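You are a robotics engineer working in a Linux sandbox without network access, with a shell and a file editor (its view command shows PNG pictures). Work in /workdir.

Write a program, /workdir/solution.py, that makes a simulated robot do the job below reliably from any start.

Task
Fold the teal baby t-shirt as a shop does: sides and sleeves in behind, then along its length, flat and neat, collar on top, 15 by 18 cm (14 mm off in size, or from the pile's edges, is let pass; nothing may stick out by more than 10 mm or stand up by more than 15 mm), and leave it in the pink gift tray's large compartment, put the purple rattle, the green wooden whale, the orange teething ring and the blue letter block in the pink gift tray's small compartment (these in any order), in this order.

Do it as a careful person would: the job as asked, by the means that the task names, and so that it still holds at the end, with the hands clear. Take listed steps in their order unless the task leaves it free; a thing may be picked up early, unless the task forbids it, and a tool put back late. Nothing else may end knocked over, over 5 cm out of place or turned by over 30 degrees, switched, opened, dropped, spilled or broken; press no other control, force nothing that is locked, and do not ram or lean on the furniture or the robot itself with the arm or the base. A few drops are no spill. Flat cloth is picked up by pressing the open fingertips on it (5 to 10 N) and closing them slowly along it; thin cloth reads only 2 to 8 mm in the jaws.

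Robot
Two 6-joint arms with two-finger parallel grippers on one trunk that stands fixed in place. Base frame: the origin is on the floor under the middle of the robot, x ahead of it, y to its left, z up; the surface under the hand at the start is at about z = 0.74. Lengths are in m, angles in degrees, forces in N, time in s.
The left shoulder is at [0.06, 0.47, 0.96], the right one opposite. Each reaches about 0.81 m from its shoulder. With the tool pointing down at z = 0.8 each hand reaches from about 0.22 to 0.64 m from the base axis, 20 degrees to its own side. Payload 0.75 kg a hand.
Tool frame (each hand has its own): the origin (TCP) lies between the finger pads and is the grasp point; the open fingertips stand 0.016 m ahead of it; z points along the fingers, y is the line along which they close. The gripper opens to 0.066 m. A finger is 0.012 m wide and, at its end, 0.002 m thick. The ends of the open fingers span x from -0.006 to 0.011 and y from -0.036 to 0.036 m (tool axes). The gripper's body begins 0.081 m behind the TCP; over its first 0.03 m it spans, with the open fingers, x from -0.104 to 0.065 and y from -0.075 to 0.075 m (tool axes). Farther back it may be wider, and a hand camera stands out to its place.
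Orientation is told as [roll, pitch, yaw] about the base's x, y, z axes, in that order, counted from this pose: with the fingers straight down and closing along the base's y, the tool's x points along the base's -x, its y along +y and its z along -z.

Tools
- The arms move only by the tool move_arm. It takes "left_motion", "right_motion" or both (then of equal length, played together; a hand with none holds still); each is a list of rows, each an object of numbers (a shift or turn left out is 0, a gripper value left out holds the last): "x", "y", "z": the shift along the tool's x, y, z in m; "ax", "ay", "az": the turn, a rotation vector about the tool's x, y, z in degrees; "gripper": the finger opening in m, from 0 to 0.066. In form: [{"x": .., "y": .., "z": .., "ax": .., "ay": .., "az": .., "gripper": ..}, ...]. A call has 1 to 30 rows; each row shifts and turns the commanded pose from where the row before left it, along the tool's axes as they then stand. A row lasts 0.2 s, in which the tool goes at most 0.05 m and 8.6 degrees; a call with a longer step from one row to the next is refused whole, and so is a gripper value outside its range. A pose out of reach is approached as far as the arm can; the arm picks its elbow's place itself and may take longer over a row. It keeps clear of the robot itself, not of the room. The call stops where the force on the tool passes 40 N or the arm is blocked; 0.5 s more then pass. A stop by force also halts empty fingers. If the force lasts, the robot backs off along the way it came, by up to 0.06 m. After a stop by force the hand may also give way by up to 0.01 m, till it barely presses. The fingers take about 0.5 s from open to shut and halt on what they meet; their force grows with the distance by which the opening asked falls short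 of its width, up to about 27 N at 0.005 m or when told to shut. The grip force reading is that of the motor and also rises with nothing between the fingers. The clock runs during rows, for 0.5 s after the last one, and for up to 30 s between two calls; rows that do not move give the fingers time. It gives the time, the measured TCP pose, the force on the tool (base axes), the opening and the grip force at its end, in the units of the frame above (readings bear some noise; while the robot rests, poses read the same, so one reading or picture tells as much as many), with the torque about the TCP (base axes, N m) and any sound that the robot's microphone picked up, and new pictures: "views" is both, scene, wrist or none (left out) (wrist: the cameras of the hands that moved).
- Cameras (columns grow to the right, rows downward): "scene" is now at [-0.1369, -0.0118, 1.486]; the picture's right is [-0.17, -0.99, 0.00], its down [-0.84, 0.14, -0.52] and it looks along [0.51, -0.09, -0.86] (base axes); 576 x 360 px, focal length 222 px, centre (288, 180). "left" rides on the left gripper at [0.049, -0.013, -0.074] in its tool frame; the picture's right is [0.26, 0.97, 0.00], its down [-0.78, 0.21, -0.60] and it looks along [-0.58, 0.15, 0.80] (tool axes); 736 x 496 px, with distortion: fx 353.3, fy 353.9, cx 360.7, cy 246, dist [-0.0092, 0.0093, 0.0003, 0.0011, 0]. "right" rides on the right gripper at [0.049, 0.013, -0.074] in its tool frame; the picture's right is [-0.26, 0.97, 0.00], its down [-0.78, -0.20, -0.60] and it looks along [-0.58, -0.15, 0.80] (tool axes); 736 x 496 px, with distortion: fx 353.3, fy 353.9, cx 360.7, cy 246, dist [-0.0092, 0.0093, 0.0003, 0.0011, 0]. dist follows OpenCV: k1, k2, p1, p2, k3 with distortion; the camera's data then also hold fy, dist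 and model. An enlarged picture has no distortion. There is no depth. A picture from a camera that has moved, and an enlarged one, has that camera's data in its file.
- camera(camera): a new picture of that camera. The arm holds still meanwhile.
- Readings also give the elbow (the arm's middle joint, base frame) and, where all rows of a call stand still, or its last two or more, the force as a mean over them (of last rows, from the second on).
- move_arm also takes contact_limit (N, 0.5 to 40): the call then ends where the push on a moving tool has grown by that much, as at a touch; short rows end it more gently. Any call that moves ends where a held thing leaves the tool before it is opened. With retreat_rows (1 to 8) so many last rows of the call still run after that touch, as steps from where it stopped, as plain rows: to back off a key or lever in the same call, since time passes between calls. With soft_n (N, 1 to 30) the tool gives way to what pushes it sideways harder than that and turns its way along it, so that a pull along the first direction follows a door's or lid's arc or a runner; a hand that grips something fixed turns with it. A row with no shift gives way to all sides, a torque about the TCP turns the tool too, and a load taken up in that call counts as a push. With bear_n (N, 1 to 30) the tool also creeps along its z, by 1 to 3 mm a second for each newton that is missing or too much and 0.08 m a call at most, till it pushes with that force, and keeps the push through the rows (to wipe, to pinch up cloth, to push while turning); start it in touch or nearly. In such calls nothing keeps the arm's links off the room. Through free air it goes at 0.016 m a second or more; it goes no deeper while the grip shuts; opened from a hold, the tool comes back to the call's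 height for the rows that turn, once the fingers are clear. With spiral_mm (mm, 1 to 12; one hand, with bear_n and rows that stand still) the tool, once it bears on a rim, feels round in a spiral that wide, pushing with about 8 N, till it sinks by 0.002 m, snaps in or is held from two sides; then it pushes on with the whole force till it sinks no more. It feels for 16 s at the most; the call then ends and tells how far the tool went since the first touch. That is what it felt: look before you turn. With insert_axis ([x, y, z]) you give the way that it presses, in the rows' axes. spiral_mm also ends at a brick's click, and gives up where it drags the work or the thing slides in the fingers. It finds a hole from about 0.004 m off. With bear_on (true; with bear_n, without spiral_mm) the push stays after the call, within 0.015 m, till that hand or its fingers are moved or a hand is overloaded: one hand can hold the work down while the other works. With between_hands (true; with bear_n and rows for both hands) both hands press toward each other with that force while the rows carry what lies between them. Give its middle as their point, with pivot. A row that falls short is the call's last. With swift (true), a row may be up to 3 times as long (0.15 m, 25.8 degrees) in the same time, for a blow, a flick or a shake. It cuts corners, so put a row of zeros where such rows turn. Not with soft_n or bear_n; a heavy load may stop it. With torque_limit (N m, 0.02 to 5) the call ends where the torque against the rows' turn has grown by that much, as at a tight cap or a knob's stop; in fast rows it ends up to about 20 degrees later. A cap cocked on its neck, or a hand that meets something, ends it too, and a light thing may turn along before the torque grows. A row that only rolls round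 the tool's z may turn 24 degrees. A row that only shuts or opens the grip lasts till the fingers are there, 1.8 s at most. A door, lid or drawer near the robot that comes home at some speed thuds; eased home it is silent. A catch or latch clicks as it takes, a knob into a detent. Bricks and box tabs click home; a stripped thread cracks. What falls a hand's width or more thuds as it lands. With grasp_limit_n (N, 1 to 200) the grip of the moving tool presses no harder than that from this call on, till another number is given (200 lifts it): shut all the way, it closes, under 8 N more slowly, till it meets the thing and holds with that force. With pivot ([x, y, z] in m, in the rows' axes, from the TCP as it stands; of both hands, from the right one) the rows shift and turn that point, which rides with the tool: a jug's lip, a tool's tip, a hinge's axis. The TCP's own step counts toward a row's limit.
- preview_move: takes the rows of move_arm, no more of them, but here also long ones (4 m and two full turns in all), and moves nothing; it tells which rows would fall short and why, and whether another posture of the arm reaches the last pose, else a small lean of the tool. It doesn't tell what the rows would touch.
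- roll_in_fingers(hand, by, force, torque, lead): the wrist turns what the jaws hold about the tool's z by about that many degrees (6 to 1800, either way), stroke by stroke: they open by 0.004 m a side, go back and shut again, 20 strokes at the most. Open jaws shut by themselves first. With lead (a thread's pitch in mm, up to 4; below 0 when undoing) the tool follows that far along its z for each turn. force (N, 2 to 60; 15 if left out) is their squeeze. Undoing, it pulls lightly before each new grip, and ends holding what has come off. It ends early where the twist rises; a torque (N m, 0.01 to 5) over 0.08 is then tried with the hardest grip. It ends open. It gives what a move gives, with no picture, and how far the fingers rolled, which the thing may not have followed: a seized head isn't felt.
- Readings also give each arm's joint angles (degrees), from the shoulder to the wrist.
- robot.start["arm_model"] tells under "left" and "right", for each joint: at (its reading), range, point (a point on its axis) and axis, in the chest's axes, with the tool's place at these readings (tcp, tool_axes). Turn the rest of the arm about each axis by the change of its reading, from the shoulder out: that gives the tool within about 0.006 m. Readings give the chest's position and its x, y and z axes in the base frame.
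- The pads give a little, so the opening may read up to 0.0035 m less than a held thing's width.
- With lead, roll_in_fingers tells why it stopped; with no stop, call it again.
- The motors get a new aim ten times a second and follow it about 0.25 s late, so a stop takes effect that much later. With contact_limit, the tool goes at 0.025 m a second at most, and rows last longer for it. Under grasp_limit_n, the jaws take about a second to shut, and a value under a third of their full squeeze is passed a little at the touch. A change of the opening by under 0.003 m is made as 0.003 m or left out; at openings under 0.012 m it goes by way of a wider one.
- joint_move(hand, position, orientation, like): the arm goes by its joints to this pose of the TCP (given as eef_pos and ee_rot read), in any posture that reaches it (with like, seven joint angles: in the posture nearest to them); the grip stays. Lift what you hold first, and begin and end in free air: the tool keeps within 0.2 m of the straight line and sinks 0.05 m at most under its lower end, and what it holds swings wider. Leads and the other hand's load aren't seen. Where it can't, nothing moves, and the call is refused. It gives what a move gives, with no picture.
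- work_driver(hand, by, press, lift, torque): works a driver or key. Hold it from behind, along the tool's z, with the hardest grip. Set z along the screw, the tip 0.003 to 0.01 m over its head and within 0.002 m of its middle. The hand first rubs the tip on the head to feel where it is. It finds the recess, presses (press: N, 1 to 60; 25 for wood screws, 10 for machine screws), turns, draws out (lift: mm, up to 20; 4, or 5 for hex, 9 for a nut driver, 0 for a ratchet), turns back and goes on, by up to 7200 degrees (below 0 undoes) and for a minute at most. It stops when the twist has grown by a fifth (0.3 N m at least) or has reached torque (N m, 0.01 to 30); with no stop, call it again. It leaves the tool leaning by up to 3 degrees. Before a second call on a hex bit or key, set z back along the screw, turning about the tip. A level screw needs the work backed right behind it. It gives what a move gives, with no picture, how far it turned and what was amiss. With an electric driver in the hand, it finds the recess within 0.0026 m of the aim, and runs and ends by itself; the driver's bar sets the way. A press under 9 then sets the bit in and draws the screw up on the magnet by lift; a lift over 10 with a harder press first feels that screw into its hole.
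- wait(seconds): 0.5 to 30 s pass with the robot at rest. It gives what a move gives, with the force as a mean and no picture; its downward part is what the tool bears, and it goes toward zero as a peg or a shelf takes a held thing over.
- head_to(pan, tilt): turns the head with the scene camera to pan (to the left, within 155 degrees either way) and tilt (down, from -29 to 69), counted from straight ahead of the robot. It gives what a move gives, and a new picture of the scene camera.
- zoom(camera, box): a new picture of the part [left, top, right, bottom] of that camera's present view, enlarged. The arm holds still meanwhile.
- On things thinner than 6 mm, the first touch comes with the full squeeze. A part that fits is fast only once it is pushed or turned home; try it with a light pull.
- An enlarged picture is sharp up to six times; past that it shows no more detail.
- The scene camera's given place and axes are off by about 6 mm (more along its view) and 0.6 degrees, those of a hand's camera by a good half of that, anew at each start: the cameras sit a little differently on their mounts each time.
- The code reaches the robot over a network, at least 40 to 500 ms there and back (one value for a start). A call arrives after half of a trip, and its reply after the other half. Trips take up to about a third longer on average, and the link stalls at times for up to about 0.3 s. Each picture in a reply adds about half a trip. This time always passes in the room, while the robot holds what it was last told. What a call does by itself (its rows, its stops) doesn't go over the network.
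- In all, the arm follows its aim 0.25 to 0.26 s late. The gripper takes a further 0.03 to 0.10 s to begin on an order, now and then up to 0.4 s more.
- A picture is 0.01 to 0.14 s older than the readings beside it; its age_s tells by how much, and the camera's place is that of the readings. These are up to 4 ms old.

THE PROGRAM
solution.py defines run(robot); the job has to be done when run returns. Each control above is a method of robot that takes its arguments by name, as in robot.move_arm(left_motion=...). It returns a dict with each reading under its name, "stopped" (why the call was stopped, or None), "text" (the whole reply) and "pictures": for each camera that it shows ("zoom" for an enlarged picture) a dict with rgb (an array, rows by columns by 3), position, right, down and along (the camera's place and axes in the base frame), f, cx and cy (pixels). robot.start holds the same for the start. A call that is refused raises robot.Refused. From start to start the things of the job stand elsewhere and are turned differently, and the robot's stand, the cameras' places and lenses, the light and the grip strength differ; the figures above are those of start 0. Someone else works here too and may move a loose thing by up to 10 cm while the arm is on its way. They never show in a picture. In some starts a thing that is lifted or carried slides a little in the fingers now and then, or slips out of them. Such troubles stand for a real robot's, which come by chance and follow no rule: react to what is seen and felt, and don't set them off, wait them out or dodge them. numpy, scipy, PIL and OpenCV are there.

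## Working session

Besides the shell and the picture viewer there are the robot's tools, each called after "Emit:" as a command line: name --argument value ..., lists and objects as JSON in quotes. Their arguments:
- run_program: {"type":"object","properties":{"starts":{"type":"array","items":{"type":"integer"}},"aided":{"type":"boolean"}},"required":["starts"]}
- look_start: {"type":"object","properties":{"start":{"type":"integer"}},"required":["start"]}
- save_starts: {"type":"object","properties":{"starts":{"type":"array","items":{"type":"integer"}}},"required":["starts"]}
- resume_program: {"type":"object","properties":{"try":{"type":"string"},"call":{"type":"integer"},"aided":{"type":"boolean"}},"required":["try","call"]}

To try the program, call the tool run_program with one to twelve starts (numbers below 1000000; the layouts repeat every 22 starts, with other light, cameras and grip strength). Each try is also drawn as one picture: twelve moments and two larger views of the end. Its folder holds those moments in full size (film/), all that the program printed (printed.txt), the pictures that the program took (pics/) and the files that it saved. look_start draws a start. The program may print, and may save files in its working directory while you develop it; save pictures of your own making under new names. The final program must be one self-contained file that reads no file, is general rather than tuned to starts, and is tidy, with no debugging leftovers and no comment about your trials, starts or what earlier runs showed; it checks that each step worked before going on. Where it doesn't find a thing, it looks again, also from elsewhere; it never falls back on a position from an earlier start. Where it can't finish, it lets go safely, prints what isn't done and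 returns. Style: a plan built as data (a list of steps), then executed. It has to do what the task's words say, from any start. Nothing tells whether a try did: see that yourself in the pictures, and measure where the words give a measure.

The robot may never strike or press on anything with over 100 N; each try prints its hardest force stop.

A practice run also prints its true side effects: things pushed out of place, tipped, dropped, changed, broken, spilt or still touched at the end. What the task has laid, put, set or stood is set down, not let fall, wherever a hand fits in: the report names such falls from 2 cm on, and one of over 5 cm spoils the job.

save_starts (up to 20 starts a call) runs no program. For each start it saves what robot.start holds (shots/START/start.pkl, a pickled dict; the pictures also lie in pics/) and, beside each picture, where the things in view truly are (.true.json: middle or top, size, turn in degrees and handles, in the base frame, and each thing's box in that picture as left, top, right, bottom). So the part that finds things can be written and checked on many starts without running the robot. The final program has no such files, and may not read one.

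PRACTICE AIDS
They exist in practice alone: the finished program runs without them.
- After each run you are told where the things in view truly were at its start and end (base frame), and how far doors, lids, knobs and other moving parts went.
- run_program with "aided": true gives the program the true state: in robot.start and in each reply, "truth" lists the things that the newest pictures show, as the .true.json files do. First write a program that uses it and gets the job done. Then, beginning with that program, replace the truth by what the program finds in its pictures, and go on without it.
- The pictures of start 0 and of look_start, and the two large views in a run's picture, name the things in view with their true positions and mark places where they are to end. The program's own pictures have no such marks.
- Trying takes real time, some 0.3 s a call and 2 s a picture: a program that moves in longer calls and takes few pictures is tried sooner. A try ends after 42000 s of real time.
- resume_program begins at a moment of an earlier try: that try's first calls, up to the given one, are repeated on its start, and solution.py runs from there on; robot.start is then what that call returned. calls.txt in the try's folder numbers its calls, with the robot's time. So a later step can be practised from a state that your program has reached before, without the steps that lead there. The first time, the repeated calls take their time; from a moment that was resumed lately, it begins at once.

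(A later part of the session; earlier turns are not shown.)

```bash
cd /workdir && sed -n 420,900p solution.py
```

```text
            for hand, path in self.line(at, {**at, **stage}, step, spin, opening).items():
                paths[hand] += path
            at.update(stage)
        return self.play({hand: path + path[-1:] * rest for hand, path in paths.items()}, **options)

    def shifted(self, hands, shift):
        return {hand: (self.arms[hand].aim[0] + shift, self.arms[hand].aim[1]) for hand in hands}

    def jaws(self, hands, openings, **options):
        return self.play({hand: [(*self.arms[hand].aim, opening) for opening in openings] for hand in hands},
                         **options)

    def untrim(self, hands):
        for hand in hands:
            self.arms[hand].trim = np.zeros(3)

    def settle(self, hands, within=0.0015, weights=(1, 1, 1), tries=3):
        """Trim the commands until the fingertips stand at their aims."""
        for _ in range(tries):
            misses = {hand: (self.arms[hand].aim[0] - self.where(hand)[0]) * weights for hand in hands}
            misses = {hand: miss for hand, miss in misses.items() if np.linalg.norm(miss) > within}
            if not misses:
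                return
            for hand, miss in misses.items():
                self.arms[hand].trim = np.clip(self.arms[hand].trim + miss, -0.015, 0.015)
            self.jaws(misses, [None])

    def turn_head(self, pan, tilt):
        self.reply = self.robot.head_to(pan=pan, tilt=tilt)
        self.scene = View(self.reply["pictures"]["scene"]).correct(self.scene_errors)

    def look(self, point, width):
        """An enlarged scene picture that spans about this width at the point."""
        rows, cols = self.scene.rgb.shape[:2]
        half = width / 2 * self.scene.focal[0] / ((point - self.scene.place) @ self.scene.axes[:, 2])
        half = np.clip(half, cols / 12, cols / 2) * vec(1, rows / cols)
        middle = np.clip(self.scene.pixels(point)[0], half, vec(cols, rows) - half)
        reply = self.robot.zoom(camera="scene", box=[int(round(v)) for v in (*(middle - half), *(middle + half))])
        return View(reply["pictures"]["zoom"]).correct(self.scene_errors)

    def look_with(self, hand):
        picture = self.robot.camera(camera=hand)["pictures"][hand]
        return View(picture, self.arms[hand], self.reply).correct(self.arms[hand].errors)

    def calibrate(self, scene_views, hand_views, shirt):
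        """Find the arms' and cameras' errors that make all views agree on the flat shirt."""
        views = scene_views + hand_views["left"] + hand_views["right"]
        rays = [view.rays(pixels) if len(pixels) else np.zeros((0, 3))
                for view in views for pixels in [cloth_edge(view, count=70)]]
        corners = {hand: fingertip_corners(hand_views[hand]) for hand in HANDS}
        arm_spread = vec(0.012, 0.006, 0.008, 0.04, 0.025, 0.04, *[0.002] * 3, *[0.005] * 3)
        spread = np.concatenate([[0.004] * 3, [0.007] * 3, arm_spread, arm_spread])
        parts = {None: slice(3, 9), self.arms["left"]: slice(9, 21), self.arms["right"]: slice(21, 33)}

        def misfit(state, scale):
            frame, terms = Frame(*state[:3]), [state[3:] / spread]
            for view, ray in zip(views, rays):
                view.correct(state[parts[view.arm]])
                error = outline_distance(frame.local(view.meet(ray, CLOTH)), SHIRT) / scale
                terms.append(0.4 * np.sign(error) * np.sqrt(np.log1p(error ** 2)))
            for hand in HANDS:
                view = hand_views[hand][0]
                for corner, pixel in corners[hand]:
                    error = (view.pixels(view.tool[0] + view.tool[1] @ corner)[0] - pixel) / 8000 / scale
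                    terms.append(3 * np.arctan(error / 3))
            return np.concatenate(terms)

        state = np.concatenate([shirt.origin[:2], [shirt.angle], np.zeros(30)])
        for scale in (0.015, 0.004, 0.0012):
            state = least_squares(misfit, state, args=(scale,), x_scale=[0.01, 0.01, 1, *spread], max_nfev=8).x
        misfit(state, scale)
        shirt = Frame(*state[:3])
        agreement = [np.mean(abs(outline_distance(shirt.local(view.meet(ray, CLOTH)), SHIRT)) < 0.004)
                     for view, ray in zip(views, rays) if len(ray)]
        self.scene_errors = state[parts[None]]
        self.scene.correct(self.scene_errors)
        for arm in self.arms.values():
            arm.errors, arm.trim = state[parts[arm]], np.zeros(3)
            arm.aim = arm.true(arm.command)
        return agreement


# ------------------------------------------------------- the tray and toys

def prism(outline, top, bottom=0.0):
    return np.array([(u, v, z) for u, v in outline for z in (bottom, top)])


def rectangle(near, far, half_width):
    return np.array([(near, -half_width), (far, -half_width), (far, half_width), (near, half_width)])


def balls(centres, radius):
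    """Points on balls that rest on the ground."""
    sphere = [np.cos(rise) * unit(around) + np.sin(rise) * UP
              for around in range(0, 360, 30) for rise in np.radians([-60, -30, 0, 30, 60])]
    return np.concatenate([vec(u, v, radius) + radius * np.array(sphere) for u, v in centres])


@dataclass(eq=False)
class Thing:
    """A rigid thing. Its frame has the origin under the place to grip and u along its length."""
    name: str
    hues: tuple         # OpenCV hue: middle and half range
    saturation: tuple   # the least, for its colour and for pale parts
    shapes: list        # its corner points, for each way that it can lie
    period: float       # it can be gripped again after this turn
    width: float = 0    # between the jaws
    grip: float = 0     # height of the fingertips
    place: tuple = ()   # in the tray's frame


RIM, FLOOR = 0.05, 0.004
TRAY_OUTLINE = rectangle(-0.11, 0.226, 0.095)       # the origin is the middle of the large compartment
LARGE, SMALL = rectangle(-0.107, 0.107, 0.092), rectangle(0.109, 0.223, 0.092)
WHALE = np.array([(0.023, 0.004), (0.018, 0.012), (0.009, 0.016), (-0.022, 0.016), (-0.032, 0.008), (-0.04, -0.013),
                  (-0.03, -0.016), (0.003, -0.016), (0.015, -0.012), (0.022, -0.005)])
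TRAY = Thing("pink gift tray", (174, 12), (62, 62), [prism(TRAY_OUTLINE, RIM + FLOOR, FLOOR)], 180)
TOYS = [
    Thing("purple rattle", (139, 14), (80, 80), [balls([(-0.033, 0), (0.033, 0)], 0.0168)],
          period=180, width=0.015, grip=0.005, place=(0.166, -0.06)),
    Thing("green wooden whale", (61, 12), (105, 105), [prism(WHALE, 0.02), prism(WHALE * (1, -1), 0.02)],
          period=180, width=0.032, grip=0.005, place=(0.166, -0.014)),
    Thing("orange teething ring", (12, 4), (150, 150), [balls([0.018 * unit(a)[:2] for a in range(0, 360, 30)], 0.008)],
          period=15, width=0.052, grip=0.003, place=(0.143, 0.044)),
    Thing("blue letter block", (109, 8), (80, 30), [prism(rectangle(-0.018, 0.018, 0.018), 0.036)],
          period=90, width=0.036, grip=0.012, place=(0.197, 0.046)),
]


def inside(points, polygon):
    """How far 2D points lie inside a polygon; negative outside."""
    contour = np.asarray(polygon, np.float32)
    return np.array([cv2.pointPolygonTest(contour, (float(u), float(v)), True) for u, v in np.atleast_2d(points)])


def colour_mask(view, thing):
    """Pixels of the thing's colour, with the paler ones of its hue right beside them."""
    hue, saturation, value = cv2.split(cv2.cvtColor(cv2.GaussianBlur(view.rgb, (0, 0), 0.7), cv2.COLOR_RGB2HSV))
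    hued = abs(wrap(hue - float(thing.hues[0]), 180)) <= thing.hues[1]
    strong = (hued & (saturation > thing.saturation[0]) & (value > 55)).astype(np.uint8)
    return strong | (cv2.dilate(strong, box(9)) & hued & (saturation > thing.saturation[1]) & (value > 90))


def blob(view, thing):
    """The pixels of the largest patch of the thing's colour on the table, and of the patches close to it."""
    mask = cv2.morphologyEx(cv2.morphologyEx(colour_mask(view, thing), cv2.MORPH_CLOSE, box(3)), cv2.MORPH_OPEN, box(3))
    count, labels, stats, centres = cv2.connectedComponentsWithStats(mask)
    if count < 2:
        return None
    points = view.points(centres[1:], TABLE + 0.015)
    areas = stats[1:, 4] * ((points - view.place) @ view.axes[:, 2] / view.focal[0]) ** 2
    areas *= (points[:, 1] > -0.56) & (np.hypot(points[:, 0], points[:, 1]) < 1.05) & (stats[1:, 4] > 12)
    if areas.max() < 0.0002:
        return None
    close = np.linalg.norm(points - points[areas.argmax()], axis=1) < np.ptp(thing.shapes[0][:, 0])
    return np.argwhere(np.isin(labels, 1 + np.flatnonzero(close & (areas > 0.05 * areas.max()))))[:, ::-1]


def hull(points):
    return points[cv2.convexHull(points.astype(np.float32), returnPoints=False)[:, 0]].astype(float)


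def perimeter(polygon):
    return np.cumsum([0, *np.linalg.norm(np.roll(polygon, -1, 0) - polygon, axis=1)])


def unhidden(view, pixels):
    """Those of the pixels that border neither on the robot nor on the picture's edge."""
    hsv = cv2.cvtColor(cv2.GaussianBlur(view.rgb, (0, 0), 1.2), cv2.COLOR_RGB2HSV)
    robot = cv2.morphologyEx(((hsv[..., 2] < 85) & (hsv[..., 1] < 75)).astype(np.uint8), cv2.MORPH_OPEN, box(7))
    robot[[0, -1]], robot[:, [0, -1]] = 1, 1
    col, row = np.round(pixels).astype(int).T
    return pixels[cv2.dilate(robot, box(9))[row, col] == 0]


def locate(view, thing, floor=0.0):
    """The thing's frame and the share of its silhouette that the picture confirms, or (None, 0)."""
    pixels = blob(view, thing)
    if pixels is None:
        return None, 0
    seen = hull(pixels)
    marks = perimeter(seen)
    outline = unhidden(view, np.column_stack(
        [np.interp(np.linspace(0, marks[-1], 60, False), marks, [*side, side[0]]) for side in seen.T]))
    if len(outline) < 12:
        return None, 0
    middle = view.points(pixels.mean(0), TABLE + floor + thing.shapes[0][:, 2].mean())[0]
    scale = 0.002 * view.focal[0] / ((middle - view.place) @ view.axes[:, 2])

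    def silhouette(state, shape):
        return hull(view.pixels(Frame(*state).carry(shape) + floor * UP))

    def fit(shape, angle):
        guess = vec(*(middle - shape[:, 0].mean() * unit(angle))[:2], angle)
        return least_squares(lambda state: outline_distance(outline, silhouette(state, shape)) / scale, guess,
                             x_scale=[0.01, 0.01, 10], loss="soft_l1", max_nfev=15)

    turns = np.arange(0, 360 if len(thing.shapes) > 1 else thing.period, 45)
    best, shape = min(((fit(shape, angle), shape) for shape in thing.shapes for angle in turns),
                      key=lambda pair: pair[0].cost)
    whole = min(1, marks[-1] / perimeter(silhouette(best.x, shape))[-1])
    return Frame(*best.x[:2], wrap(best.x[2])), whole * np.sum(abs(best.fun) < 2) / 60


def end_for_end(tray):
    return Frame(*tray.at(2 * TRAY_OUTLINE[:, 0].mean(), 0)[:2], wrap(tray.angle + 180))


def locate_tray(view):
    """As locate, with the divider telling the tray's ends apart."""
    tray, share = locate(view, TRAY)
    if tray is None:
        return None, 0
    pink = colour_mask(view, TRAY)

    def divider(frame):
        pixels = view.pixels([frame.at(0.108, v, 0.04) for v in np.linspace(-0.06, 0.06, 13)])
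        col, row = np.clip(np.round(pixels), 0, vec(*pink.shape[::-1]) - 1).astype(int).T
        return pink[row, col].mean()

    return max(tray, end_for_end(tray), key=divider), share


# ------------------------------------------------------------- basic moves

def park(rig, hands, opening=None):
    rig.untrim(hands)
    rig.go({hand: (vec(0.3, 0.46 * SIDE[hand], 0.97), orient(0)) for hand in hands}, step=0.04, opening=opening)
    for hand in hands:
        rig.synchronise(hand)


def withdraw(rig, hands):
    """Lift the hands and park them, the one nearer to the robot first."""
    rig.untrim(hands)
    aims = {hand: rig.arms[hand].aim for hand in hands}
    rig.go({hand: rig.arms[hand].leaned(vec(*tip[:2], max(tip[2], TABLE + 0.11)), axes)
            for hand, (tip, axes) in aims.items()}, step=0.02)
    if len(hands) > 1:
        first = min(hands, key=lambda hand: aims[hand][0][0])
        rig.go(rig.shifted([first], vec(0, 0.14 * SIDE[first], 0.03)), step=0.04)
    park(rig, hands)


def lower(rig, poses, heights, opening=None):
    """Bring the hands down over their poses in stages, trimming away what they miss."""
    def above(height):
        return {hand: rig.arms[hand].leaned(tip + height * UP, axes) if height > 0.05 else (tip + height * UP, axes)
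                for hand, (tip, axes) in poses.items()}
    rig.go(above(0.085), above(heights[0]), opening=opening)
    for height in heights[1:]:
        for hand in poses:
            arm = rig.arms[hand]
            arm.trim = np.clip(arm.trim + 0.8 * (arm.aim[0] - rig.where(hand)[0]), -0.012, 0.012)
        rig.go(above(height), step=0.01)


def press(rig, poses, force):
    """Press the fingertips down: lightly first, then in full from the height at which they have come to rest."""
    def pushing(push):
        return {hand: rig.arms[hand].pushing(pose, -push * UP) for hand, pose in poses.items()}
    rig.go(poses, pushing(3), step=0.006, rest=1)
    poses = {hand: (tip + UP * np.clip(rig.where(hand)[0][2] - tip[2] - 0.001, -0.003, 0.006), axes)
             for hand, (tip, axes) in poses.items() if rig.force(hand)[2] < force + 6}
    if poses:
        rig.go(pushing(force), step=0.006, rest=1)


def ease_off(rig, poses):
    """End a press: lift the hands a little from where they have come to stand."""
    rig.untrim(poses)
    rig.go({hand: (rig.where(hand)[0] + 0.018 * UP, axes) for hand, (_, axes) in poses.items()}, step=0.01)


# ------------------------------------------------------------- cloth moves

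def slide(rig, frame, goal, spots, force=8):
    """Press the open hands on the cloth at {hand: (u, v, height, heading)} and slide it from its frame to the goal."""
    def poses(at):
        return {hand: rig.arms[hand].level(at.at(*spot[:3]), at.angle + spot[3]) for hand, spot in spots.items()}
    start, end = poses(frame), poses(goal)
    lower(rig, start, [0.04, 0.022, 0.012], OPEN)
    press(rig, start, force)
    offsets = {hand: rig.where(hand)[0] - start[hand][0] for hand in spots}
    rig.go(*[{hand: rig.arms[hand].pushing((tip + offsets[hand] * UP, axes), -force * UP)
              for hand, (tip, axes) in poses(frame.toward(goal, k)).items()} for k in (1 / 3, 2 / 3, 1)],
           step=0.012, spin=3)
    misses = {hand: (end[hand][0] + offsets[hand] - rig.where(hand)[0]) * (1, 1, 0) for hand in spots}
    rig.go({hand: (rig.arms[hand].aim[0] + misses[hand], rig.arms[hand].aim[1]) for hand in spots}, step=0.012)
    ease_off(rig, end)
    withdraw(rig, list(spots))


def pinch(rig, grasps, width, force, confirm):
    """Pinch up an edge with each hand, {hand: (point for the inner finger, outward direction, tool axes)}.

    Before the fingers touch, confirm() has a last look at the work."""
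    poses = {hand: (point + out * width / 2, axes) for hand, (point, out, axes) in grasps.items()}
    lower(rig, poses, [0.036, 0.02, 0.009], width)
    confirm()
    press(rig, poses, force)
    for _ in range(3):
        start = max(map(rig.opening, grasps))
        if not rig.jaws(grasps, [*np.arange(start - 0.005, 0.008, -0.005), 0.0, 0.0], may_stop=True):
            break
    ease_off(rig, poses)
    check_hold(rig, grasps)


def check_hold(rig, hands):
    for hand in hands:
        if not rig.holds(hand):
            raise Failure(f"the {hand} hand holds no cloth")


def rolled(axes, out, degrees):
    """The axes turned so that the finger on the outward side stands lower."""
    return turn(np.radians(degrees) * np.cross(UP, out)) @ axes


def carry_over(rig, ends, apexes, rows=18):
    """Take the pinched cloth along arches to the end poses. An apex of 1 makes a half circle."""
    paths = {}
    for hand, (last, end_axes) in ends.items():
        first, axes = rig.arms[hand].aim
        rise, paths[hand] = apexes[hand] * np.linalg.norm(last - first) / 2, []
        for k in np.linspace(0, 1, rows + 1)[1:]:
            share = (1 - np.cos(np.pi * k)) / 2
            tip = first + (last - first) * share + UP * rise * np.sin(np.pi * k)
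            paths[hand].append((*rig.arms[hand].leaned(tip, axes @ turn(rotvec(axes.T @ end_axes) * share)), None))
    rig.play(paths)
    check_hold(rig, ends)


# -------------------------------------------------------- seeing the shirt

def search(rig, point, width):
    """Scene pictures to look for a thing in: round the point, then all over the table, then with the head turned."""
    yield rig.look(point, width)
    yield rig.look(vec(0.45, 0.03, TABLE), 1.4)
    for pan in (20, -20):
        rig.turn_head(pan, HEAD_TILT)
        view = rig.look(vec(0.45, 0.016 * pan, TABLE), 1.0)
        rig.turn_head(0, HEAD_TILT)
        yield view


def cloth_middle(view):
    count, labels, stats, _ = cv2.connectedComponentsWithStats(cloth_mask(view))
    if count < 2:
        return None
    rows, cols = np.nonzero(labels == 1 + stats[1:, 4].argmax())
    return view.points(vec(cols.mean(), rows.mean()), CLOTH)[0]


def folded_outline(folds):
    """The shirt's outline, cut along the folds {side: (slope, offset)}."""
    polygon = SHIRT
    for side, line in folds.items():
        beyond, cut = side * polygon[:, 1] - np.polyval(line, polygon[:, 0]), []
        for k, point in enumerate(polygon):
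            if beyond[k] * beyond[k - 1] < 0:
                cut.append(point + (polygon[k - 1] - point) * beyond[k] / (beyond[k] - beyond[k - 1]))
            if beyond[k] <= 0:
                cut.append(point)
        polygon = np.array(cut)
    return polygon


def find_shirt(rig, folds):
    """The frame of the shirt, flat but for the folds, with its origin in the middle of the hem."""
    for view in search(rig, vec(0.46, 0.02, TABLE), 0.75):
        middle, edge = cloth_middle(view), cloth_edge(view, count=250)
        if middle is None or len(edge) < 40:
            continue
        fits = [fit_outline(view.points(edge, CLOTH), folded_outline(folds),
                            Frame(*(middle - SHIRT_MIDDLE * unit(angle))[:2], angle), 0.008) for angle in (0, -25, 25)]
        shirt, share = max(fits, key=lambda fit: fit[1])
        if share > 0.5:
            return shirt
    raise Failure("the shirt is not to be seen lying flat")


def follow_shirt(rig, guess, folds, span=(-1.0, 1.0)):
    """The frame of a shirt that lies close to the guess, from as much of its outline as shows in this span of u."""
    view = rig.look(guess.at(0.17, 0), 0.6)
    points = view.points(cloth_edge(view, count=400), CLOTH)
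    u = guess.local(points)[:, 0]
    points = points[(u > span[0]) & (u < span[1])]
    shirt = fit_outline(points, folded_outline(folds), guess, 0.006)[0] if len(points) > 20 else guess
    return shirt


def confirm_shirt(rig, shirt, folds):
    if np.linalg.norm(follow_shirt(rig, shirt, folds).at(0.17, 0) - shirt.at(0.17, 0)) > 0.01:
        raise Failure("the shirt has been moved")


def measure_fold(rig, guess, folds, side):
    """The shirt's frame as its other half shows it, and the line of the fold on this side (None if hidden)."""
    view = rig.look(guess.at(0.17, 0), 0.6)
    points, shirt = view.points(cloth_edge(view, count=400), CLOTH), guess
    outline = folded_outline({other: line for other, line in folds.items() if other != side})
    for _ in range(2):
        half = points[side * shirt.local(points)[:, 1] < 0.02]
        if len(half) > 20:
            shirt, _ = fit_outline(half, outline, shirt, 0.006)
    u, v = shirt.local(points).T
    on_fold = (side * v > 0.04) & (u > 0.02) & (u < 0.31)
    seen = on_fold.sum() > 20 and np.ptp(u[on_fold]) > 0.15
    line = np.polyfit(u[on_fold], side * v[on_fold], 1) if seen else None
    return shirt, line


def measure_pack(view, guess, height):
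    """The folded shirt's frame, with the origin in the middle of its near end, and its length."""
    points = view.points(cloth_edge(view, 1 - cloth_mask(view), 400), height)
    if len(points) < 40:
        raise Failure("the folded shirt is not to be seen")
    u, v = guess.local(points).T
    v = v - (v.min() + v.max()) / 2
    flanks = [(side * v > 0.04) & (u > u.min() + 0.025) & (u < u.max() - 0.035) for side in (1, -1)]
    if min(flank.sum() for flank in flanks) < 5:
        raise Failure("the shirt does not lie as a pack")
    pack = Frame(*guess.origin[:2], guess.angle + np.degrees(np.mean([np.polyfit(u[k], v[k], 1)[0] for k in flanks])))
    u, v = pack.local(points).T
    middle = np.mean([np.median(v[flank]) for flank in flanks])
    near_end = u[(abs(v - middle) < 0.05) & (u < u.min() + 0.03)]
    if not len(near_end):
        raise Failure("the shirt does not lie as a pack")
    end = np.median(near_end)
    return Frame(*pack.at(end, middle)[:2], pack.angle), u.max() - end


def measure_in_tray(view, tray):
    """The outline of the shirt in the tray's frame and the middle (u, v) of the print on its front."""
    cloth = cloth_mask(view)
    outlines = cv2.findContours(cv2.morphologyEx(cloth, cv2.MORPH_CLOSE, box(13)), cv2.RETR_EXTERNAL,
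                                cv2.CHAIN_APPROX_NONE)[0]
    if not outlines:
        raise Failure("the shirt is not to be seen in the tray")
    pack = cv2.fillPoly(np.zeros_like(cloth), [max(outlines, key=cv2.contourArea)], 1)
    outline = tray.local(view.points(cloth_edge(view, 1 - pack, 600, pack), TABLE + 0.014))
    printed = cv2.erode(pack, box(13)) & (view.rgb[..., 0] > 2.2 * np.median(view.rgb[..., 0][cloth > 0]))
    rows, cols = np.nonzero(cv2.morphologyEx(printed & (view.shares()[0] > 0.3), cv2.MORPH_OPEN, box(9)))
    if len(rows) < 500:
        raise Failure("the front of the shirt does not show in the tray")
    points = tray.local(view.points(np.column_stack([cols, rows]), TABLE + 0.03))
    return outline, (points.min(0) + points.max(0)) / 2


# ---------------------------------------------------------------- the work

HEAD_TILT = 52
ATTEMPTS = 4
PACK_LENGTH = 0.18

# Where the things are brought so that both hands reach them.
FOLD_STATION = {"left": Frame(0.31, -0.071, 22), "right": Frame(0.301, 0.071, -9)}
PACK_STATION = Frame(0.287, 0.0, -2)
TRAY_FOR_TOYS = Frame(0.33, 0.07, 0)
TRAY_LANE = -0.345


@dataclass
class Job:
    """What is known of the work so far. The frames are as last seen."""
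    rig: Rig
    attempt: int = 0                            # at the present step
    agreement: tuple = (0.0,)                   # of each picture of the survey with all others
    folds: dict = field(default_factory=dict)   # side: line of its fold
    toys: dict = field(default_factory=dict)    # toy: frame
    shirt: Frame = None
    pack: Frame = None
    tray: Frame = None
    home: Frame = None                          # where the tray belongs


# Places over the shirt from which the left hand's camera sees its outline: u, v, height, heading, tilt.
SURVEY = [(0.03, 0.19, 0.19, -40, 0), (0.03, 0.0, 0.13, 5, 0), (0.15, 0.09, 0.09, -30, 0),
```

```bash
cd /workdir && sed -n 900,1250p solution.py
```

```text
SURVEY = [(0.03, 0.19, 0.19, -40, 0), (0.03, 0.0, 0.13, 5, 0), (0.15, 0.09, 0.09, -30, 0),
          (0.21, 0.19, 0.11, -95, 0), (0.17, 0.0, 0.11, -50, 22)]


def survey(job):
    """Look at the flat shirt with all cameras, to learn how the arms and cameras truly stand."""
    rig = job.rig
    rig.turn_head(0, HEAD_TILT)
    park(rig, HANDS, OPEN)
    shirt = job.shirt = find_shirt(rig, {})
    scene_views = [rig.look(shirt.at(0.17, 0), 0.65)]
    hand_views = {hand: [] for hand in HANDS}
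    for hand in HANDS:
        for u, v, height, heading, tilt in SURVEY:
            tip = shirt.at(u, v * SIDE[hand], height)
            tip[0] = max(tip[0], 0.28)
            rig.go({hand: rig.arms[hand].leaned(tip, orient(heading * SIDE[hand], tilt))}, step=0.04, rest=1)
            hand_views[hand].append(rig.look_with(hand))
        park(rig, [hand])
    scene_views.append(rig.look(shirt.at(0.17, 0), 0.65))
    job.agreement = rig.calibrate(scene_views, hand_views, shirt)


def cameras_agree(job):
    return min(job.agreement) > 0.5 and np.mean(job.agreement) > 0.85


# ---- the tray

def note_tray(job, tray):
    """Take note of the tray's frame. Once it is known, its ends keep their meaning."""
    job.tray = end_for_end(tray) if job.tray and abs(wrap(tray.angle - job.tray.angle)) > 90 else tray
    job.home = job.home or job.tray
    return job.tray


def find_tray(job):
    for view in search(job.rig, job.tray.at(0.06, 0) if job.tray else vec(0.48, -0.3, TABLE), 0.7):
        tray, share = locate_tray(view)
        if share > 0.5:
            return note_tray(job, tray)
    raise Failure("the tray is not to be seen")


def follow_tray(job):
    """The tray's frame while the hands hide a part of it."""
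    view = job.rig.look(job.tray.at(0.06, 0), 0.7)
    tray, share = locate_tray(view)
    return note_tray(job, tray) if share > 0.35 else job.tray


def drag_tray(job, goal, within=0.012, turned=4, beyond=0.0):
    """Take the tray by its right wall and slide it to the goal; with beyond, round by that far beyond it."""
    rig, arm = job.rig, job.rig.arms["right"]

    def pose(at, twist=0.0):
        return {"right": arm.level(at.at(0.04, -0.0935, 0.03), at.angle + twist)}

    for repeat in range(3):
        tray = find_tray(job)
        if tray.near(goal, within, turned):
            return
        lower(rig, pose(tray), [0.055, 0.032], 0.03)
        if follow_tray(job).near(tray, 0.01, 4):
            rig.go(pose(tray), step=0.01)
            rig.jaws(["right"], [0.015, 0.0, 0.0], grasp_limit_n=15)
            if 0.001 < rig.opening("right") < 0.008:
                sides = (goal.local(tray.origin)[1], 0) if beyond else ()
                way = [tray, *[Frame(*goal.at(beyond, v)[:2], goal.angle) for v in sides], goal]
                slack = np.clip(wrap(goal.angle - tray.angle), -5, 5) if repeat else 0
                rig.go(*[pose(a.toward(b, k)) for a, b in zip(way, way[1:]) for k in (1 / 3, 2 / 3, 1)],
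                       pose(goal, slack), step=0.016, spin=3)
                rig.settle(["right"], 0.003, (1, 1, 0), 1)
                job.tray = goal
            rig.jaws(["right"], [0.024, 0.024], grasp_limit_n=200)
        withdraw(rig, ["right"])
    find_tray(job)


def tray_is_aside(job):
    return find_tray(job).carry(TRAY_OUTLINE)[:, 1].max() < TRAY_LANE + 0.13


def move_tray_aside(job):
    if find_tray(job).carry(TRAY_OUTLINE)[:, 1].max() > TRAY_LANE + 0.105:
        drag_tray(job, Frame(np.clip(job.tray.origin[0], 0.36, 0.5), TRAY_LANE, 0), turned=8)


def bring_tray_to_toys(job):
    drag_tray(job, TRAY_FOR_TOYS)


def tray_is_by_toys(job):
    return find_tray(job).near(TRAY_FOR_TOYS, 0.025, 8)


def return_tray(job):
    if job.home:
        drag_tray(job, job.home, 0.015, 6)


def tray_is_home(job):
    return job.home is None or find_tray(job).near(job.home, 0.03, 15)


# ---- the shirt

SHIRT_WAIST = 0.19                  # where along the shirt the hands bear on it to slide it
FOLD_AT = vec(0.03, 0.24)           # where along the shirt a side fold is measured: by the hem, by the sleeve
HALF_WIDTH = vec(0.062, 0.072)      # to aim at there; the folds give a little when the pack is lifted, most at the hem
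BEND = vec(0.014, 0.021)            # cloth that the fold's bend takes up there

# The way of the hem to the shoulders: u, height, share of the skew. Its top sets where the fold falls.
HEM_WAY = [(0.15, 0.168, 0), (0.21, 0.162, 0), (0.279, 0.125, -0.4), (0.329, 0.07, -0.8), (0.352, 0.026, -1)]

# Skew and roll of the hands for pinching an end of the cloth, the preferred ones first.
HEM_STANCES = [(0, 8), (8, 8), (16, 8), (24, 8)]
FOLD_STANCES = [(8, 15), (16, 15), (16, 11), (16, 7), (16, 3)]


def bring_shirt(job, goal, spots):
    for within in (0.012, 0.018, 0.025):
        job.shirt = find_shirt(job.rig, job.folds)
        if job.shirt.near(goal, within, 4):
            return job.shirt
        slide(job.rig, job.shirt, goal, spots)
    raise Failure("the shirt does not slide to its place")


def flat_spots(u):
    return {hand: (u, 0.09 * SIDE[hand], 0.004, -45 * SIDE[hand]) for hand in HANDS}


def halves(job):
    """The flat shirt's frame as its hem shows it and as its shoulders do. A ridge between them sets the two apart."""
    return [follow_shirt(job.rig, job.shirt, {}, span) for span in ((-1, 0.11), (SHIRT_WAIST, 1))]


def is_smooth(job):
    hem, shoulders = halves(job)
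    return shoulders.local(hem.carry(SHIRT[[0, -1]]))[:, 0].max() < 0.012


def spread_out(job):
    """Slide the flat shirt to where the first fold is made. If that pushes a ridge into it, draw the hem back."""
    bring_shirt(job, FOLD_STATION["left"], flat_spots(SHIRT_WAIST))
    if not is_smooth(job):
        slide(job.rig, *halves(job), flat_spots(0.075))


def fold_side(job, hand):
    """Fold a side with its sleeve onto the back: this hand takes the cuff, the other one the seam by the hem."""
    rig, side, other = job.rig, SIDE[hand], OTHER[hand]
    if job.folds:
        beside_flap = 2 * np.polyval(job.folds[-side], 0.07) - 0.139
        shirt = bring_shirt(job, FOLD_STATION[hand], {other: (0.07, -side * beside_flap, 0.005, 90 * side),
                                                      hand: (0.25, 0.1 * side, 0.005, -45 * side)})
        shirt, line = measure_fold(rig, shirt, job.folds, -side)
        job.folds[-side] = job.folds[-side] if line is None else line
        wanted = HALF_WIDTH + np.clip(HALF_WIDTH - np.polyval(job.folds[-side], FOLD_AT), -0.003, 0.003)
    else:
        shirt = bring_shirt(job, FOLD_STATION[hand], flat_spots(SHIRT_WAIST))
        wanted = HALF_WIDTH
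    depth = 0.016 + 0.003 * job.attempt
    grasps, pinched = {}, {}
    for h, (u, v), skew in ((other, (0.018, 0.1356), 0), (hand, (0.229, 0.197), 32)):
        out = unit(shirt.angle + side * (90 + skew))
        point = shirt.at(u, side * v, 0.002) - out * depth
        axes = rolled(orient(shirt.angle + side * skew), out, 8)
        grasps[h] = point, out, rig.arms[h].leaned(point + 0.01 * out, axes, shirt.angle)[1]
        pinched[h] = shirt.local(point)

    def ends(high, short=(0, 0)):
        (hem_u, hem_v), (cuff_u, cuff_v) = pinched[other], pinched[hand]
        across, high = 2 * wanted + BEND + short, high + (0.006 if job.folds else 0)
        seam = shirt.at(hem_u, side * across[0] - hem_v, 0.018 + high)
        cuff = shirt.at(cuff_u, side * across[1] - cuff_v, 0.013 + high)
        return {other: (seam, rolled(rig.arms[other].level(seam, shirt.angle)[1], side * shirt.v, -25)),
                hand: rig.arms[hand].level(cuff, shirt.angle - 32 * side, 42, 0.012)}

    pinch(rig, grasps, depth + 0.009, 6, lambda: confirm_shirt(rig, shirt, job.folds))
    carry_over(rig, ends(0.016, (0.012, 0.018)), {other: 0.93, hand: 0.83 if job.folds else 0.78})
    shirt = job.shirt = measure_fold(rig, shirt, job.folds, side)[0]
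    rig.go(ends(0.016), step=0.008)
    rig.settle(HANDS, 0.003, (1, 1, 0), 1)
    rig.go(ends(0), step=0.008)
    rig.jaws(HANDS, [0.012, 0.016, 0.016])
    withdraw(rig, HANDS)


def side_is_folded(job, hand):
    job.shirt, line = measure_fold(job.rig, job.shirt, job.folds, SIDE[hand])
    if line is None or not np.all(abs(np.polyval(line, FOLD_AT) - HALF_WIDTH) < 0.03):
        return False
    job.folds[SIDE[hand]] = line
    return True


def facing(rig, frame, u, v, height, skew=0.0, roll=0.0):
    """Poses of both hands side by side at u, closing along u. With a skew they close toward the near corners."""
    poses = {}
    for hand in HANDS:
        heading = frame.angle - (90 + skew) * SIDE[hand]
        axes = rolled(orient(heading, 30), unit(heading - 90 * SIDE[hand]), roll)
        poses[hand] = rig.arms[hand].leaned(frame.at(u, v + 0.045 * SIDE[hand], height), axes, frame.angle, give=0.015)
    return poses


def pinch_near_end(job, frame, v, depth, height, force, stances, confirm):
    """Pinch up the near end of the cloth with both hands, in the first stance that keeps them off the robot."""
    rig, depth = job.rig, depth + 0.003 * job.attempt
    for skew, roll in stances:
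        if all(rig.arms[hand].has_room(pose, 0.003 * job.attempt)
               for hand, pose in facing(rig, frame, depth / 2 - 0.005, v, height, skew, roll).items()):
            break
    grasps = {hand: (tip, -unit(frame.angle - skew * SIDE[hand]), axes)
              for hand, (tip, axes) in facing(rig, frame, depth, v, height, skew, roll).items()}
    pinch(rig, grasps, depth + 0.008, force + job.attempt, confirm)
    return skew


def fold_length(job):
    """Take the hem at both sides and lay it on the shoulders."""
    rig, shirt = job.rig, find_shirt(job.rig, job.folds)
    job.pack = Frame(*shirt.at(0.175, 0)[:2], shirt.angle)
    hem, shoulders = np.polyval(job.folds[1] - job.folds[-1], [0.01, 0.33]) / 2
    skew = pinch_near_end(job, shirt, hem, 0.022, 0.009, 5, HEM_STANCES, lambda: confirm_shirt(rig, shirt, job.folds))
    rig.go(facing(rig, shirt, 0.025, hem, 0.09, skew), step=0.012)
    shirt = follow_shirt(rig, shirt, job.folds, (0.13, 1))
    job.pack = Frame(*shirt.at(0.175, 0)[:2], shirt.angle)
    rig.go(*[facing(rig, shirt, u, shoulders + 0.001, height, skew * share) for u, height, share in HEM_WAY],
           step=0.014)
    check_hold(rig, HANDS)
    rig.settle(HANDS, 0.003, (1, 1, 0), 1)
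    rig.jaws(HANDS, [0.014, 0.03, 0.03])
    rig.go({hand: rig.arms[hand].leaned(tip + vec(0, 0.015 * SIDE[hand], 0.07), axes, give=0.015)
            for hand in HANDS for tip, axes in [rig.arms[hand].aim]}, step=0.02)
    park(rig, HANDS)


def find_pack(job):
    """Find the folded shirt on the table. Returns its length."""
    for view in search(job.rig, job.pack.at(0.09, 0), 0.7):
        middle = cloth_middle(view)
        if middle is not None:
            guess = Frame(*(middle - PACK_LENGTH / 2 * job.pack.u)[:2], job.pack.angle)
            view = job.rig.look(middle, 0.45)
            job.pack, length = measure_pack(view, guess, TABLE + 0.008)
            return length
    raise Failure("the folded shirt is not to be seen")


def is_a_pack(job):
    return job.pack is not None and find_pack(job) < PACK_LENGTH + 0.045


def bring_pack(job):
    """Slide the folded shirt close to the robot. Returns its length."""
    for _ in range(4):
        length = find_pack(job)
        if inside(job.tray.local(job.pack.at(length / 2, 0)), TRAY_OUTLINE)[0] > 0:
            raise Failure("the shirt lies on the tray, but not as it should")
        if job.pack.near(PACK_STATION, 0.012, 6):
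            return length
        slide(job.rig, job.pack, PACK_STATION, {"left": (0.08, 0.012, 0.014, -45)})
        job.pack = PACK_STATION
    raise Failure("the folded shirt does not slide to its place")


# The way of the pack's folded end over the rim and down into the tray: u, height, share of the skew.
TO_THE_RIM = [(-0.13, 0.115, 0), (-0.06, 0.115, 0.25), (-0.015, 0.1, 0.5), (0.022, 0.074, 0.8)]
DOWN_IN = [(0.048, 0.048, 1), (0.066, 0.031, 1)]
END_SKEW = -16


def lay_in(job):
    """Roll the pack over the tray's near wall by its folded end, so that it lies in the tray with the collar on top."""
    rig, length = job.rig, bring_pack(job)
    drag_tray(job, Frame(*job.pack.at(length + 0.112, 0)[:2], job.pack.angle), 0.008, beyond=0.025)
    length, pack = find_pack(job), job.pack

    def confirm():
        if not follow_tray(job).near(Frame(*pack.at(length + 0.112, 0)[:2], pack.angle), 0.018, 8):
            raise Failure("the tray does not stand right behind the shirt")

    skew = pinch_near_end(job, pack, 0, 0.024, 0.011, 6, FOLD_STANCES, confirm)
    rig.go(facing(rig, pack, 0.02, 0, 0.05, skew), facing(rig, pack, 0.07, 0, 0.11), step=0.012)
    for way in (TO_THE_RIM, DOWN_IN):
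        check_hold(rig, HANDS)
        tray = follow_tray(job)
        rig.go(*[facing(rig, tray, u, 0, height, END_SKEW * share) for u, height, share in way], step=0.012)
    rig.settle(HANDS, 0.003, (1, 1, 0), 1)
    u, height, _ = DOWN_IN[-1]
    rig.play({hand: [(*facing(rig, tray, u + 0.15 * opening, 0, height + 0.2 * opening, END_SKEW)[hand], opening)
                     for opening in (0.014, 0.024, 0.032, 0.032)] for hand in HANDS})
    rig.untrim(HANDS)
    rig.go(facing(rig, tray, u + 0.005, 0, 0.08, END_SKEW), facing(rig, tray, u - 0.01, 0, 0.13, END_SKEW), step=0.012)
    park(rig, HANDS)


def look_into_tray(job):
    tray = find_tray(job)
    view = job.rig.look(tray.at(0, 0), 0.35)
    return measure_in_tray(view, tray)


def lies_in_tray(job):
    """Whether the shirt lies within the large compartment with its front, and so its collar, on top."""
    outline, _ = look_into_tray(job)
    return outline[:, 0].min() > -0.1 and inside(outline, LARGE).min() > -0.03


NEAT = 0.083    # a layer that reaches farther from the middle of the pack sticks out


def bulges(job):
    """For each hand's side of the shirt in the tray: how far it reaches from the middle and where (u, middle's v)."""
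    outline, middle = look_into_tray(job)
    u, v = outline[outline[:, 0] < middle[0] + 0.03].T
    reaches = {hand: SIDE[hand] * (v - middle[1]) for hand in HANDS}
    return {hand: (reach.max(), u[reach > reach.max() - 0.003].mean(), middle[1]) for hand, reach in reaches.items()}


def square_up(job):
    """Push the layers of the pack into line from both sides, the farther the more one of them sticks out.

    One finger of each hand slides down inside the tray's wall, while the other stays outside."""
    rig, found, gap = job.rig, bulges(job), 0.054
    reach, u, middle = max(found.values())
    tray, middle = job.tray, middle + (found["left"][0] - found["right"][0]) / 4

    def poses(half, height, centre=0.0):
        return {hand: rig.arms[hand].level(
            tray.at(np.clip(u, -0.055, -0.01), centre + SIDE[hand] * (half + gap / 2), height), tray.angle)
            for hand in HANDS}

    lower(rig, poses(0.082, 0.04), [0.04, 0.025], gap)
    rig.go(poses(0.082, 0.04), poses(0.091, 0.032), poses(0.091, 0.011), step=0.006)
    rig.settle(HANDS, 0.002, (0, 0, 1), 2)
    rig.go(poses(np.clip(0.06 - (reach - NEAT) - 0.003 * job.attempt, 0.054, 0.062), 0.011, middle), step=0.005)
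    rig.settle(HANDS, 0.002, (1, 1, 0), 1)
    rig.go(poses(0.084, 0.016), step=0.006)
    rig.go({hand: (tip + 0.01 * unit(bearing(tip - rig.arms[hand].shoulder)), axes)
            for hand, (tip, axes) in poses(0.084, 0.045).items()}, poses(0.084, 0.1), step=0.01)
    withdraw(rig, HANDS)


def is_neat(job):
    return all(reach < NEAT for reach, *_ in bulges(job).values())
```

```bash
cd /workdir && sed -n 1250,1560p solution.py
```

```text
PATS = [(0.025, 0.045, 0.013), (0.025, -0.045, 0.013), (0.055, -0.05, 0.011), (0.055, 0.05, 0.011)]    # from the print


def pat_flat(job):
    """Press out the dents and the air that the fingers have left in the pack's folded end."""
    rig, middle = job.rig, look_into_tray(job)[1]
    for *offset, height in PATS:
        tip = job.tray.at(*np.clip(middle + offset, (0, -0.06), (0.085, 0.06)), height)
        pose = {"left": rig.arms["left"].leaned(tip, orient(job.tray.angle))}
        lower(rig, pose, [0.05, 0.03], 0.025)
        rig.go(pose, step=0.006, rest=1)
        rig.go(rig.shifted(["left"], 0.05 * UP + 0.008 * unit(bearing(tip - rig.arms["left"].shoulder))), step=0.01)
    withdraw(rig, ["left"])


# ---- the toys

OVERHANG = 0.19     # up to this x the robot's front overhangs the table
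COMPARTMENTS = [(LARGE, FLOOR + 0.026), (SMALL, FLOOR)]     # with the height of what a toy lies on there

# The outlines on the table that have to be free of toys.
SHIRT_SPACE = [*[station.carry(SHIRT) for station in FOLD_STATION.values()],
               PACK_STATION.carry(rectangle(0, PACK_LENGTH + 0.36, 0.14))]
TRAY_SPACE = [TRAY_FOR_TOYS.carry(rectangle(-0.123, 0.239, 0.108))]


def footprint(toy, frame):
    return hull(frame.carry(toy.shapes[0])[:, :2])


def ground(job, frame):
    """The height of what a toy lies on at this place."""
    return sum(height for room, height in COMPARTMENTS if inside(job.tray.local(frame.origin), room)[0] > 0)


def locate_toy(job, view, toy):
    frame, share = locate(view, toy)
    return locate(view, toy, ground(job, frame)) if frame and ground(job, frame) else (frame, share)


def find_toy(job, toy):
    """Look for a toy with the scene camera, and with the left hand's where the robot or the tray hides it."""
    rig = job.rig
    last = job.toys[toy].origin if toy in job.toys else vec(0.45, 0.35, TABLE)
    for view in search(rig, last, 0.8):
        frame, _ = locate(view, toy)
        if frame:
            view = rig.look(frame.origin, 0.3)
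            job.toys[toy] = locate_toy(job, view, toy)[0] or frame
            return
    for x, y in ((0.27, 0.5), (0.27, 0.36), (0.27, 0.22), (0.27, 0.08), (0.45, 0.08), (0.6, 0.15), (0.58, 0.4)):
        rig.go({"left": rig.arms["left"].leaned(vec(x, y, TABLE + 0.13), orient(0, -25))},
               opening=OPEN, step=0.04, rest=1)
        frame, _ = locate_toy(job, rig.look_with("left"), toy)
        if frame:
            job.toys[toy] = frame
            return
    raise Failure(f"the {toy.name} is not to be seen")


def jaw_opening(toy):
    return min(OPEN, toy.width + 0.024)


def grip_pose(toy, frame, axes, opening, floor):
    """The pose in which the fingers flank the toy's middle and stay off the ground."""
    middle = toy.shapes[0][:, 2].mean()
    height = max(toy.grip, 0.002 + abs(axes[2, 1]) * opening / 2 + abs(axes[2, 0]) * 0.012)
    return frame.at(0, 0, floor + middle) + axes[:, 2] * (middle - height) / -axes[2, 2], axes


def choose_grip(job, toy):
    """The most upright pose in reach for gripping the toy, with the fingers clear of the other toys and the walls."""
    arm, opening, frame, tray = job.rig.arms["left"], jaw_opening(toy), job.toys[toy], job.tray
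    floor, azimuth, options = ground(job, frame), bearing(frame.origin - arm.shoulder), []
    others = [footprint(other, seen) for other, seen in job.toys.items() if other is not toy]
    borders = [(outline, np.sign(inside(frame.origin[:2], outline)[0]))
               for outline in (tray.carry(LARGE)[:, :2], tray.carry(SMALL)[:, :2])] + [(other, -1) for other in others]
    for heading, skew, lean in product(frame.angle + np.arange(0, 360, toy.period),
                                       (0, -20, 20) if toy.period > 45 else (0,), range(0, 49, 3)):
        twist = abs(wrap(heading - azimuth))
        for toward in {azimuth, 180, heading + skew, heading + skew + 180} if twist < 115 else ():
            axes = turn(np.radians(lean) * unit(toward - 90)) @ orient(heading + skew)
            pose = grip_pose(toy, frame, axes, opening, floor)
            fingers = [(pose[0] + side * (opening / 2 + 0.004) * axes[:, 1])[:2] for side in (1, -1)]
            crowding = max(0.014 - min((sign * inside(fingers, outline)).min() for outline, sign in borders), 0)
            cost = max(lean, 3 * lean - 66) + abs(skew) + 90 * abs(axes[2, 1]) + 3000 * crowding + twist / 15
            if not floor or crowding < 0.01:
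                options.append((cost, pose))
    for _, pose in sorted(options, key=lambda option: option[0]):
        if arm.reaches(pose) and arm.has_room(pose) and job.rig.can_reach("left", pose):
            return pose
    raise Failure(f"the fingers do not get at the {toy.name}")


def check_grip(rig, toy):
    if not 0.55 * toy.width < rig.opening("left") < toy.width + 0.01:
        raise Failure(f"the hand does not hold the {toy.name}")


def pick(job, toy):
    """Grip a toy and lift it a little. Returns the tool's pitch along the toy."""
    rig, arm = job.rig, job.rig.arms["left"]
    pose = choose_grip(job, toy)
    for _ in range(4):
        tip, axes = pose
        hover = tip + 0.03 * UP - 0.045 * axes[:, 2]
        if arm.has_room((hover + 0.025 * axes[:, 0], axes)):
            hover = hover + 0.025 * axes[:, 0]
        hover[0] = max(hover[0], OVERHANG + 0.03)
        rig.go({"left": arm.leaned(hover + 0.04 * UP, axes)}, {"left": arm.leaned(hover, axes)},
               opening=OPEN, step=0.04, rest=1)
        view = rig.look_with("left")
        frame, share = locate_toy(job, view, toy)
        if frame is None:
            raise Failure(f"the {toy.name} is no longer where it was")
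        job.toys[toy] = frame
        pose = choose_grip(job, toy)
        if share > 0.6 and np.linalg.norm(pose[0] - tip) < 0.015:
            break
    tip, axes = pose
    rig.go({"left": (tip - 0.04 * axes[:, 2], axes)}, opening=jaw_opening(toy), step=0.02)
    rig.settle(["left"], 0.002, (1, 1, 0.8), 1)
    rig.go({"left": pose}, step=0.008, may_stop=True)
    if rig.where("left")[0][2] > tip[2] + 0.012:
        raise Failure(f"the fingers do not get down beside the {toy.name}")
    rig.settle(["left"], 0.003, tries=1)
    rig.jaws(["left"], [toy.width + 0.006, 0.0, 0.0], grasp_limit_n=20)
    rig.untrim(["left"])
    tip = tip + vec(max(OVERHANG + 0.01 - footprint(toy, frame)[:, 0].min(), 0), 0, 0)
    rig.go(*[{"left": arm.leaned(tip + height * UP, axes)} for height in (0.004, 0.03)], step=0.015)
    check_grip(rig, toy)
    return np.degrees(np.arcsin(-axes[2, 0]))


def carry(job, toy, frame, pitch, by_way_of=()):
    """Carry the gripped toy over the points until it is above the frame. Returns the pose for setting it down."""
    rig, arm, floor = job.rig, job.rig.arms["left"], ground(job, frame)
    axes = arm.leaned(frame.at(0, 0, floor + toy.grip), orient(frame.angle, pitch))[1]
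    pose = grip_pose(toy, frame, axes, toy.width, floor)
    way = [arm.aim, *[(point, axes) for point in by_way_of], pose]
    rig.go(*[{"left": arm.leaned(vec(*point[:2], pose[0][2] + 0.08), turned)} for point, turned in way], step=0.025)
    rig.settle(["left"], 0.002, (1, 1, 0), 2)
    check_grip(rig, toy)
    return pose


def set_down(job, toy, pose):
    """Lower the toy until it rests, let go and lift the hand, a little outward as the joints draw it inward."""
    rig, arm, (tip, axes) = job.rig, job.rig.arms["left"], pose
    for height in (0.03, 0.012, 0.0):
        rig.go({"left": (tip + height * UP, axes)}, step=0.01)
        miss = rig.where("left")[0] - arm.aim[0]
        if miss[2] > 0.014:
            raise Failure(f"the {toy.name} has met something on its way down")
        arm.trim = np.clip(arm.trim - miss * (0.6, 0.6, 0), -0.012, 0.012)
    rig.settle(["left"], 0.002, (0, 0, 1), 1)
    rig.jaws(["left"], [min(OPEN, rig.opening("left") + 0.012)] * 2, grasp_limit_n=200)
    clear = tip - 0.03 * axes[:, 2] + 0.007 * unit(bearing(tip - arm.shoulder))
    rig.go(*[{"left": arm.leaned(clear + height * UP, axes)} for height in (0.0, 0.07)], step=0.015)
    rig.untrim(["left"])


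def set_aside(job, toy, pitch):
    """Set the gripped toy down in the nearest place left of the work space that is well clear of the other toys."""
    def cost(spot):
        room = min(-inside(spot[:2], footprint(other, seen))[0] for other, seen in job.toys.items() if other is not toy)
        return np.linalg.norm(spot - job.toys[toy].origin) - 20 * min(room, 0.07)

    spots = [vec(x, y, TABLE) for x in np.arange(0.33, 0.54, 0.02) for y in np.arange(0.33, 0.52, 0.02)]
    frame = Frame(*min(spots, key=cost)[:2], 0)
    set_down(job, toy, carry(job, toy, frame, pitch))
    job.toys[toy] = frame


def toys_within(job, space):
    """Look at all toys. Returns those that lie in the space or at its edge."""
    for toy in TOYS:
        find_toy(job, toy)
    return [toy for toy in TOYS
            if any(inside(footprint(toy, job.toys[toy]), outline[:, :2]).max() > -0.012 for outline in space)]


def clear_toys(job, space):
    for toy in toys_within(job, space):
        set_aside(job, toy, pick(job, toy))
    park(job.rig, ["left"])


def is_clear(job, space):
    return not toys_within(job, space)


def is_stowed(job, toy):
    """Whether the scene camera shows the toy down in the small compartment."""
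    tray = find_tray(job)
    view = job.rig.look(tray.at(0.166, 0), 0.3)
    pixels = blob(view, toy)
    return pixels is not None and inside(tray.local(view.points(pixels.mean(0), TABLE + 0.02)), SMALL)[0] > 0.004


def stow(job, toy):
    """Put a toy in its place in the small compartment, with a new grip on the way if the first one is too slanted."""
    find_tray(job)
    find_toy(job, toy)
    pitch = pick(job, toy)
    if not -20 < pitch < 35:
        set_aside(job, toy, pitch)
        pitch = pick(job, toy)
    way = [] if ground(job, job.toys[toy]) else [job.tray.at(toy.place[0], 0.16)]
    for _ in range(3):
        tray = job.tray
        place = Frame(*tray.at(*toy.place)[:2], tray.angle)
        pose, way = carry(job, toy, place, np.clip(pitch, 0, 15), way), []
        if follow_tray(job).near(tray, 0.006, 3):
            break
    set_down(job, toy, pose)
    job.toys[toy] = place
    park(job.rig, ["left"])


def is_set_down(job, toy):
    """As is_stowed, but a toy that has slipped into the compartment is first to be taken up and given its place."""
    return is_stowed(job, toy) and toy in job.toys and ground(job, job.toys[toy]) == FLOOR


def stow_missing(job):
    for toy in TOYS:
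        if not is_stowed(job, toy):
            stow(job, toy)


def all_stowed(job):
    return all(is_stowed(job, toy) for toy in TOYS)


# ---------------------------------------------------------------- the plan

@dataclass
class Step:
    purpose: str
    action: object
    check: object           # looks whether the action has worked
    arguments: tuple = ()
    vital: bool = True      # the later steps build on it
    always: bool = False    # it is done even after a vital step has failed


PLAN = [
    Step("survey the flat shirt", survey, cameras_agree),
    Step("move the tray aside", move_tray_aside, tray_is_aside),
    Step("clear the toys from around the shirt", clear_toys, is_clear, (SHIRT_SPACE,), vital=False),
    Step("spread the shirt out in front of the hands", spread_out, is_smooth, vital=False),
    Step("fold the left side and sleeve in", fold_side, side_is_folded, ("left",)),
    Step("fold the right side and sleeve in", fold_side, side_is_folded, ("right",)),
    Step("fold the shirt along its length", fold_length, is_a_pack),
    Step("lay the shirt in the large compartment, collar on top", lay_in, lies_in_tray),
    Step("square up the pack", square_up, is_neat, vital=False),
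    Step("clear the toys from the tray's way", clear_toys, is_clear, (TRAY_SPACE,), vital=False),
    Step("bring the tray to the toys", bring_tray_to_toys, tray_is_by_toys),
    Step("pat the pack flat", pat_flat, lies_in_tray, vital=False),
    *[Step(f"put the {toy.name} in the small compartment", stow, is_set_down, (toy,), vital=False) for toy in TOYS],
    Step("make sure that all toys are in", stow_missing, all_stowed, vital=False),
    Step("put the tray back", return_tray, tray_is_home, always=True),
]


def let_go(rig):
    """Take what the hands hold back the way it came, open them and take them away."""
    if any(map(rig.holds, HANDS)) and rig.trail:
        rig.go(*rig.trail[::-1], may_stop=True)
    working = [hand for hand in HANDS if rig.where(hand)[0][2] < 0.95 or abs(rig.where(hand)[0][1]) < 0.4]
    for hand in working:
        if rig.arms[hand].shut:
            rig.jaws([hand], [min(OPEN, rig.opening(hand) + 0.016)] * 2, grasp_limit_n=200, may_stop=True)
    if working:
        withdraw(rig, working)


def attempt(job, purpose, action, *arguments):
    """The action's result, or None if it has failed."""
    try:
        return action(*arguments)
    except (Failure, job.rig.robot.Refused, ValueError, cv2.error) as trouble:
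        print(f"Trying to {purpose}: {trouble}")
        return None


def carry_out(job, step):
    """Do a step and check it, afresh where it has not worked. Returns whether it is done."""
    for job.attempt in range(ATTEMPTS):
        attempt(job, step.purpose, step.action, job, *step.arguments)
        attempt(job, "take the hands away", let_go, job.rig)
        if attempt(job, "check the step", step.check, job, *step.arguments):
            return True
        print(f"Not yet done: {step.purpose}")
    return False


def run(robot):
    job, undone = Job(Rig(robot)), []
    for step in PLAN:
        blocked = any(earlier.vital for earlier in undone) and not step.always
        if blocked or not carry_out(job, step):
            undone.append(step)
    print("Not done: " + "; ".join(step.purpose for step in undone) if undone else "All steps are done.")
```

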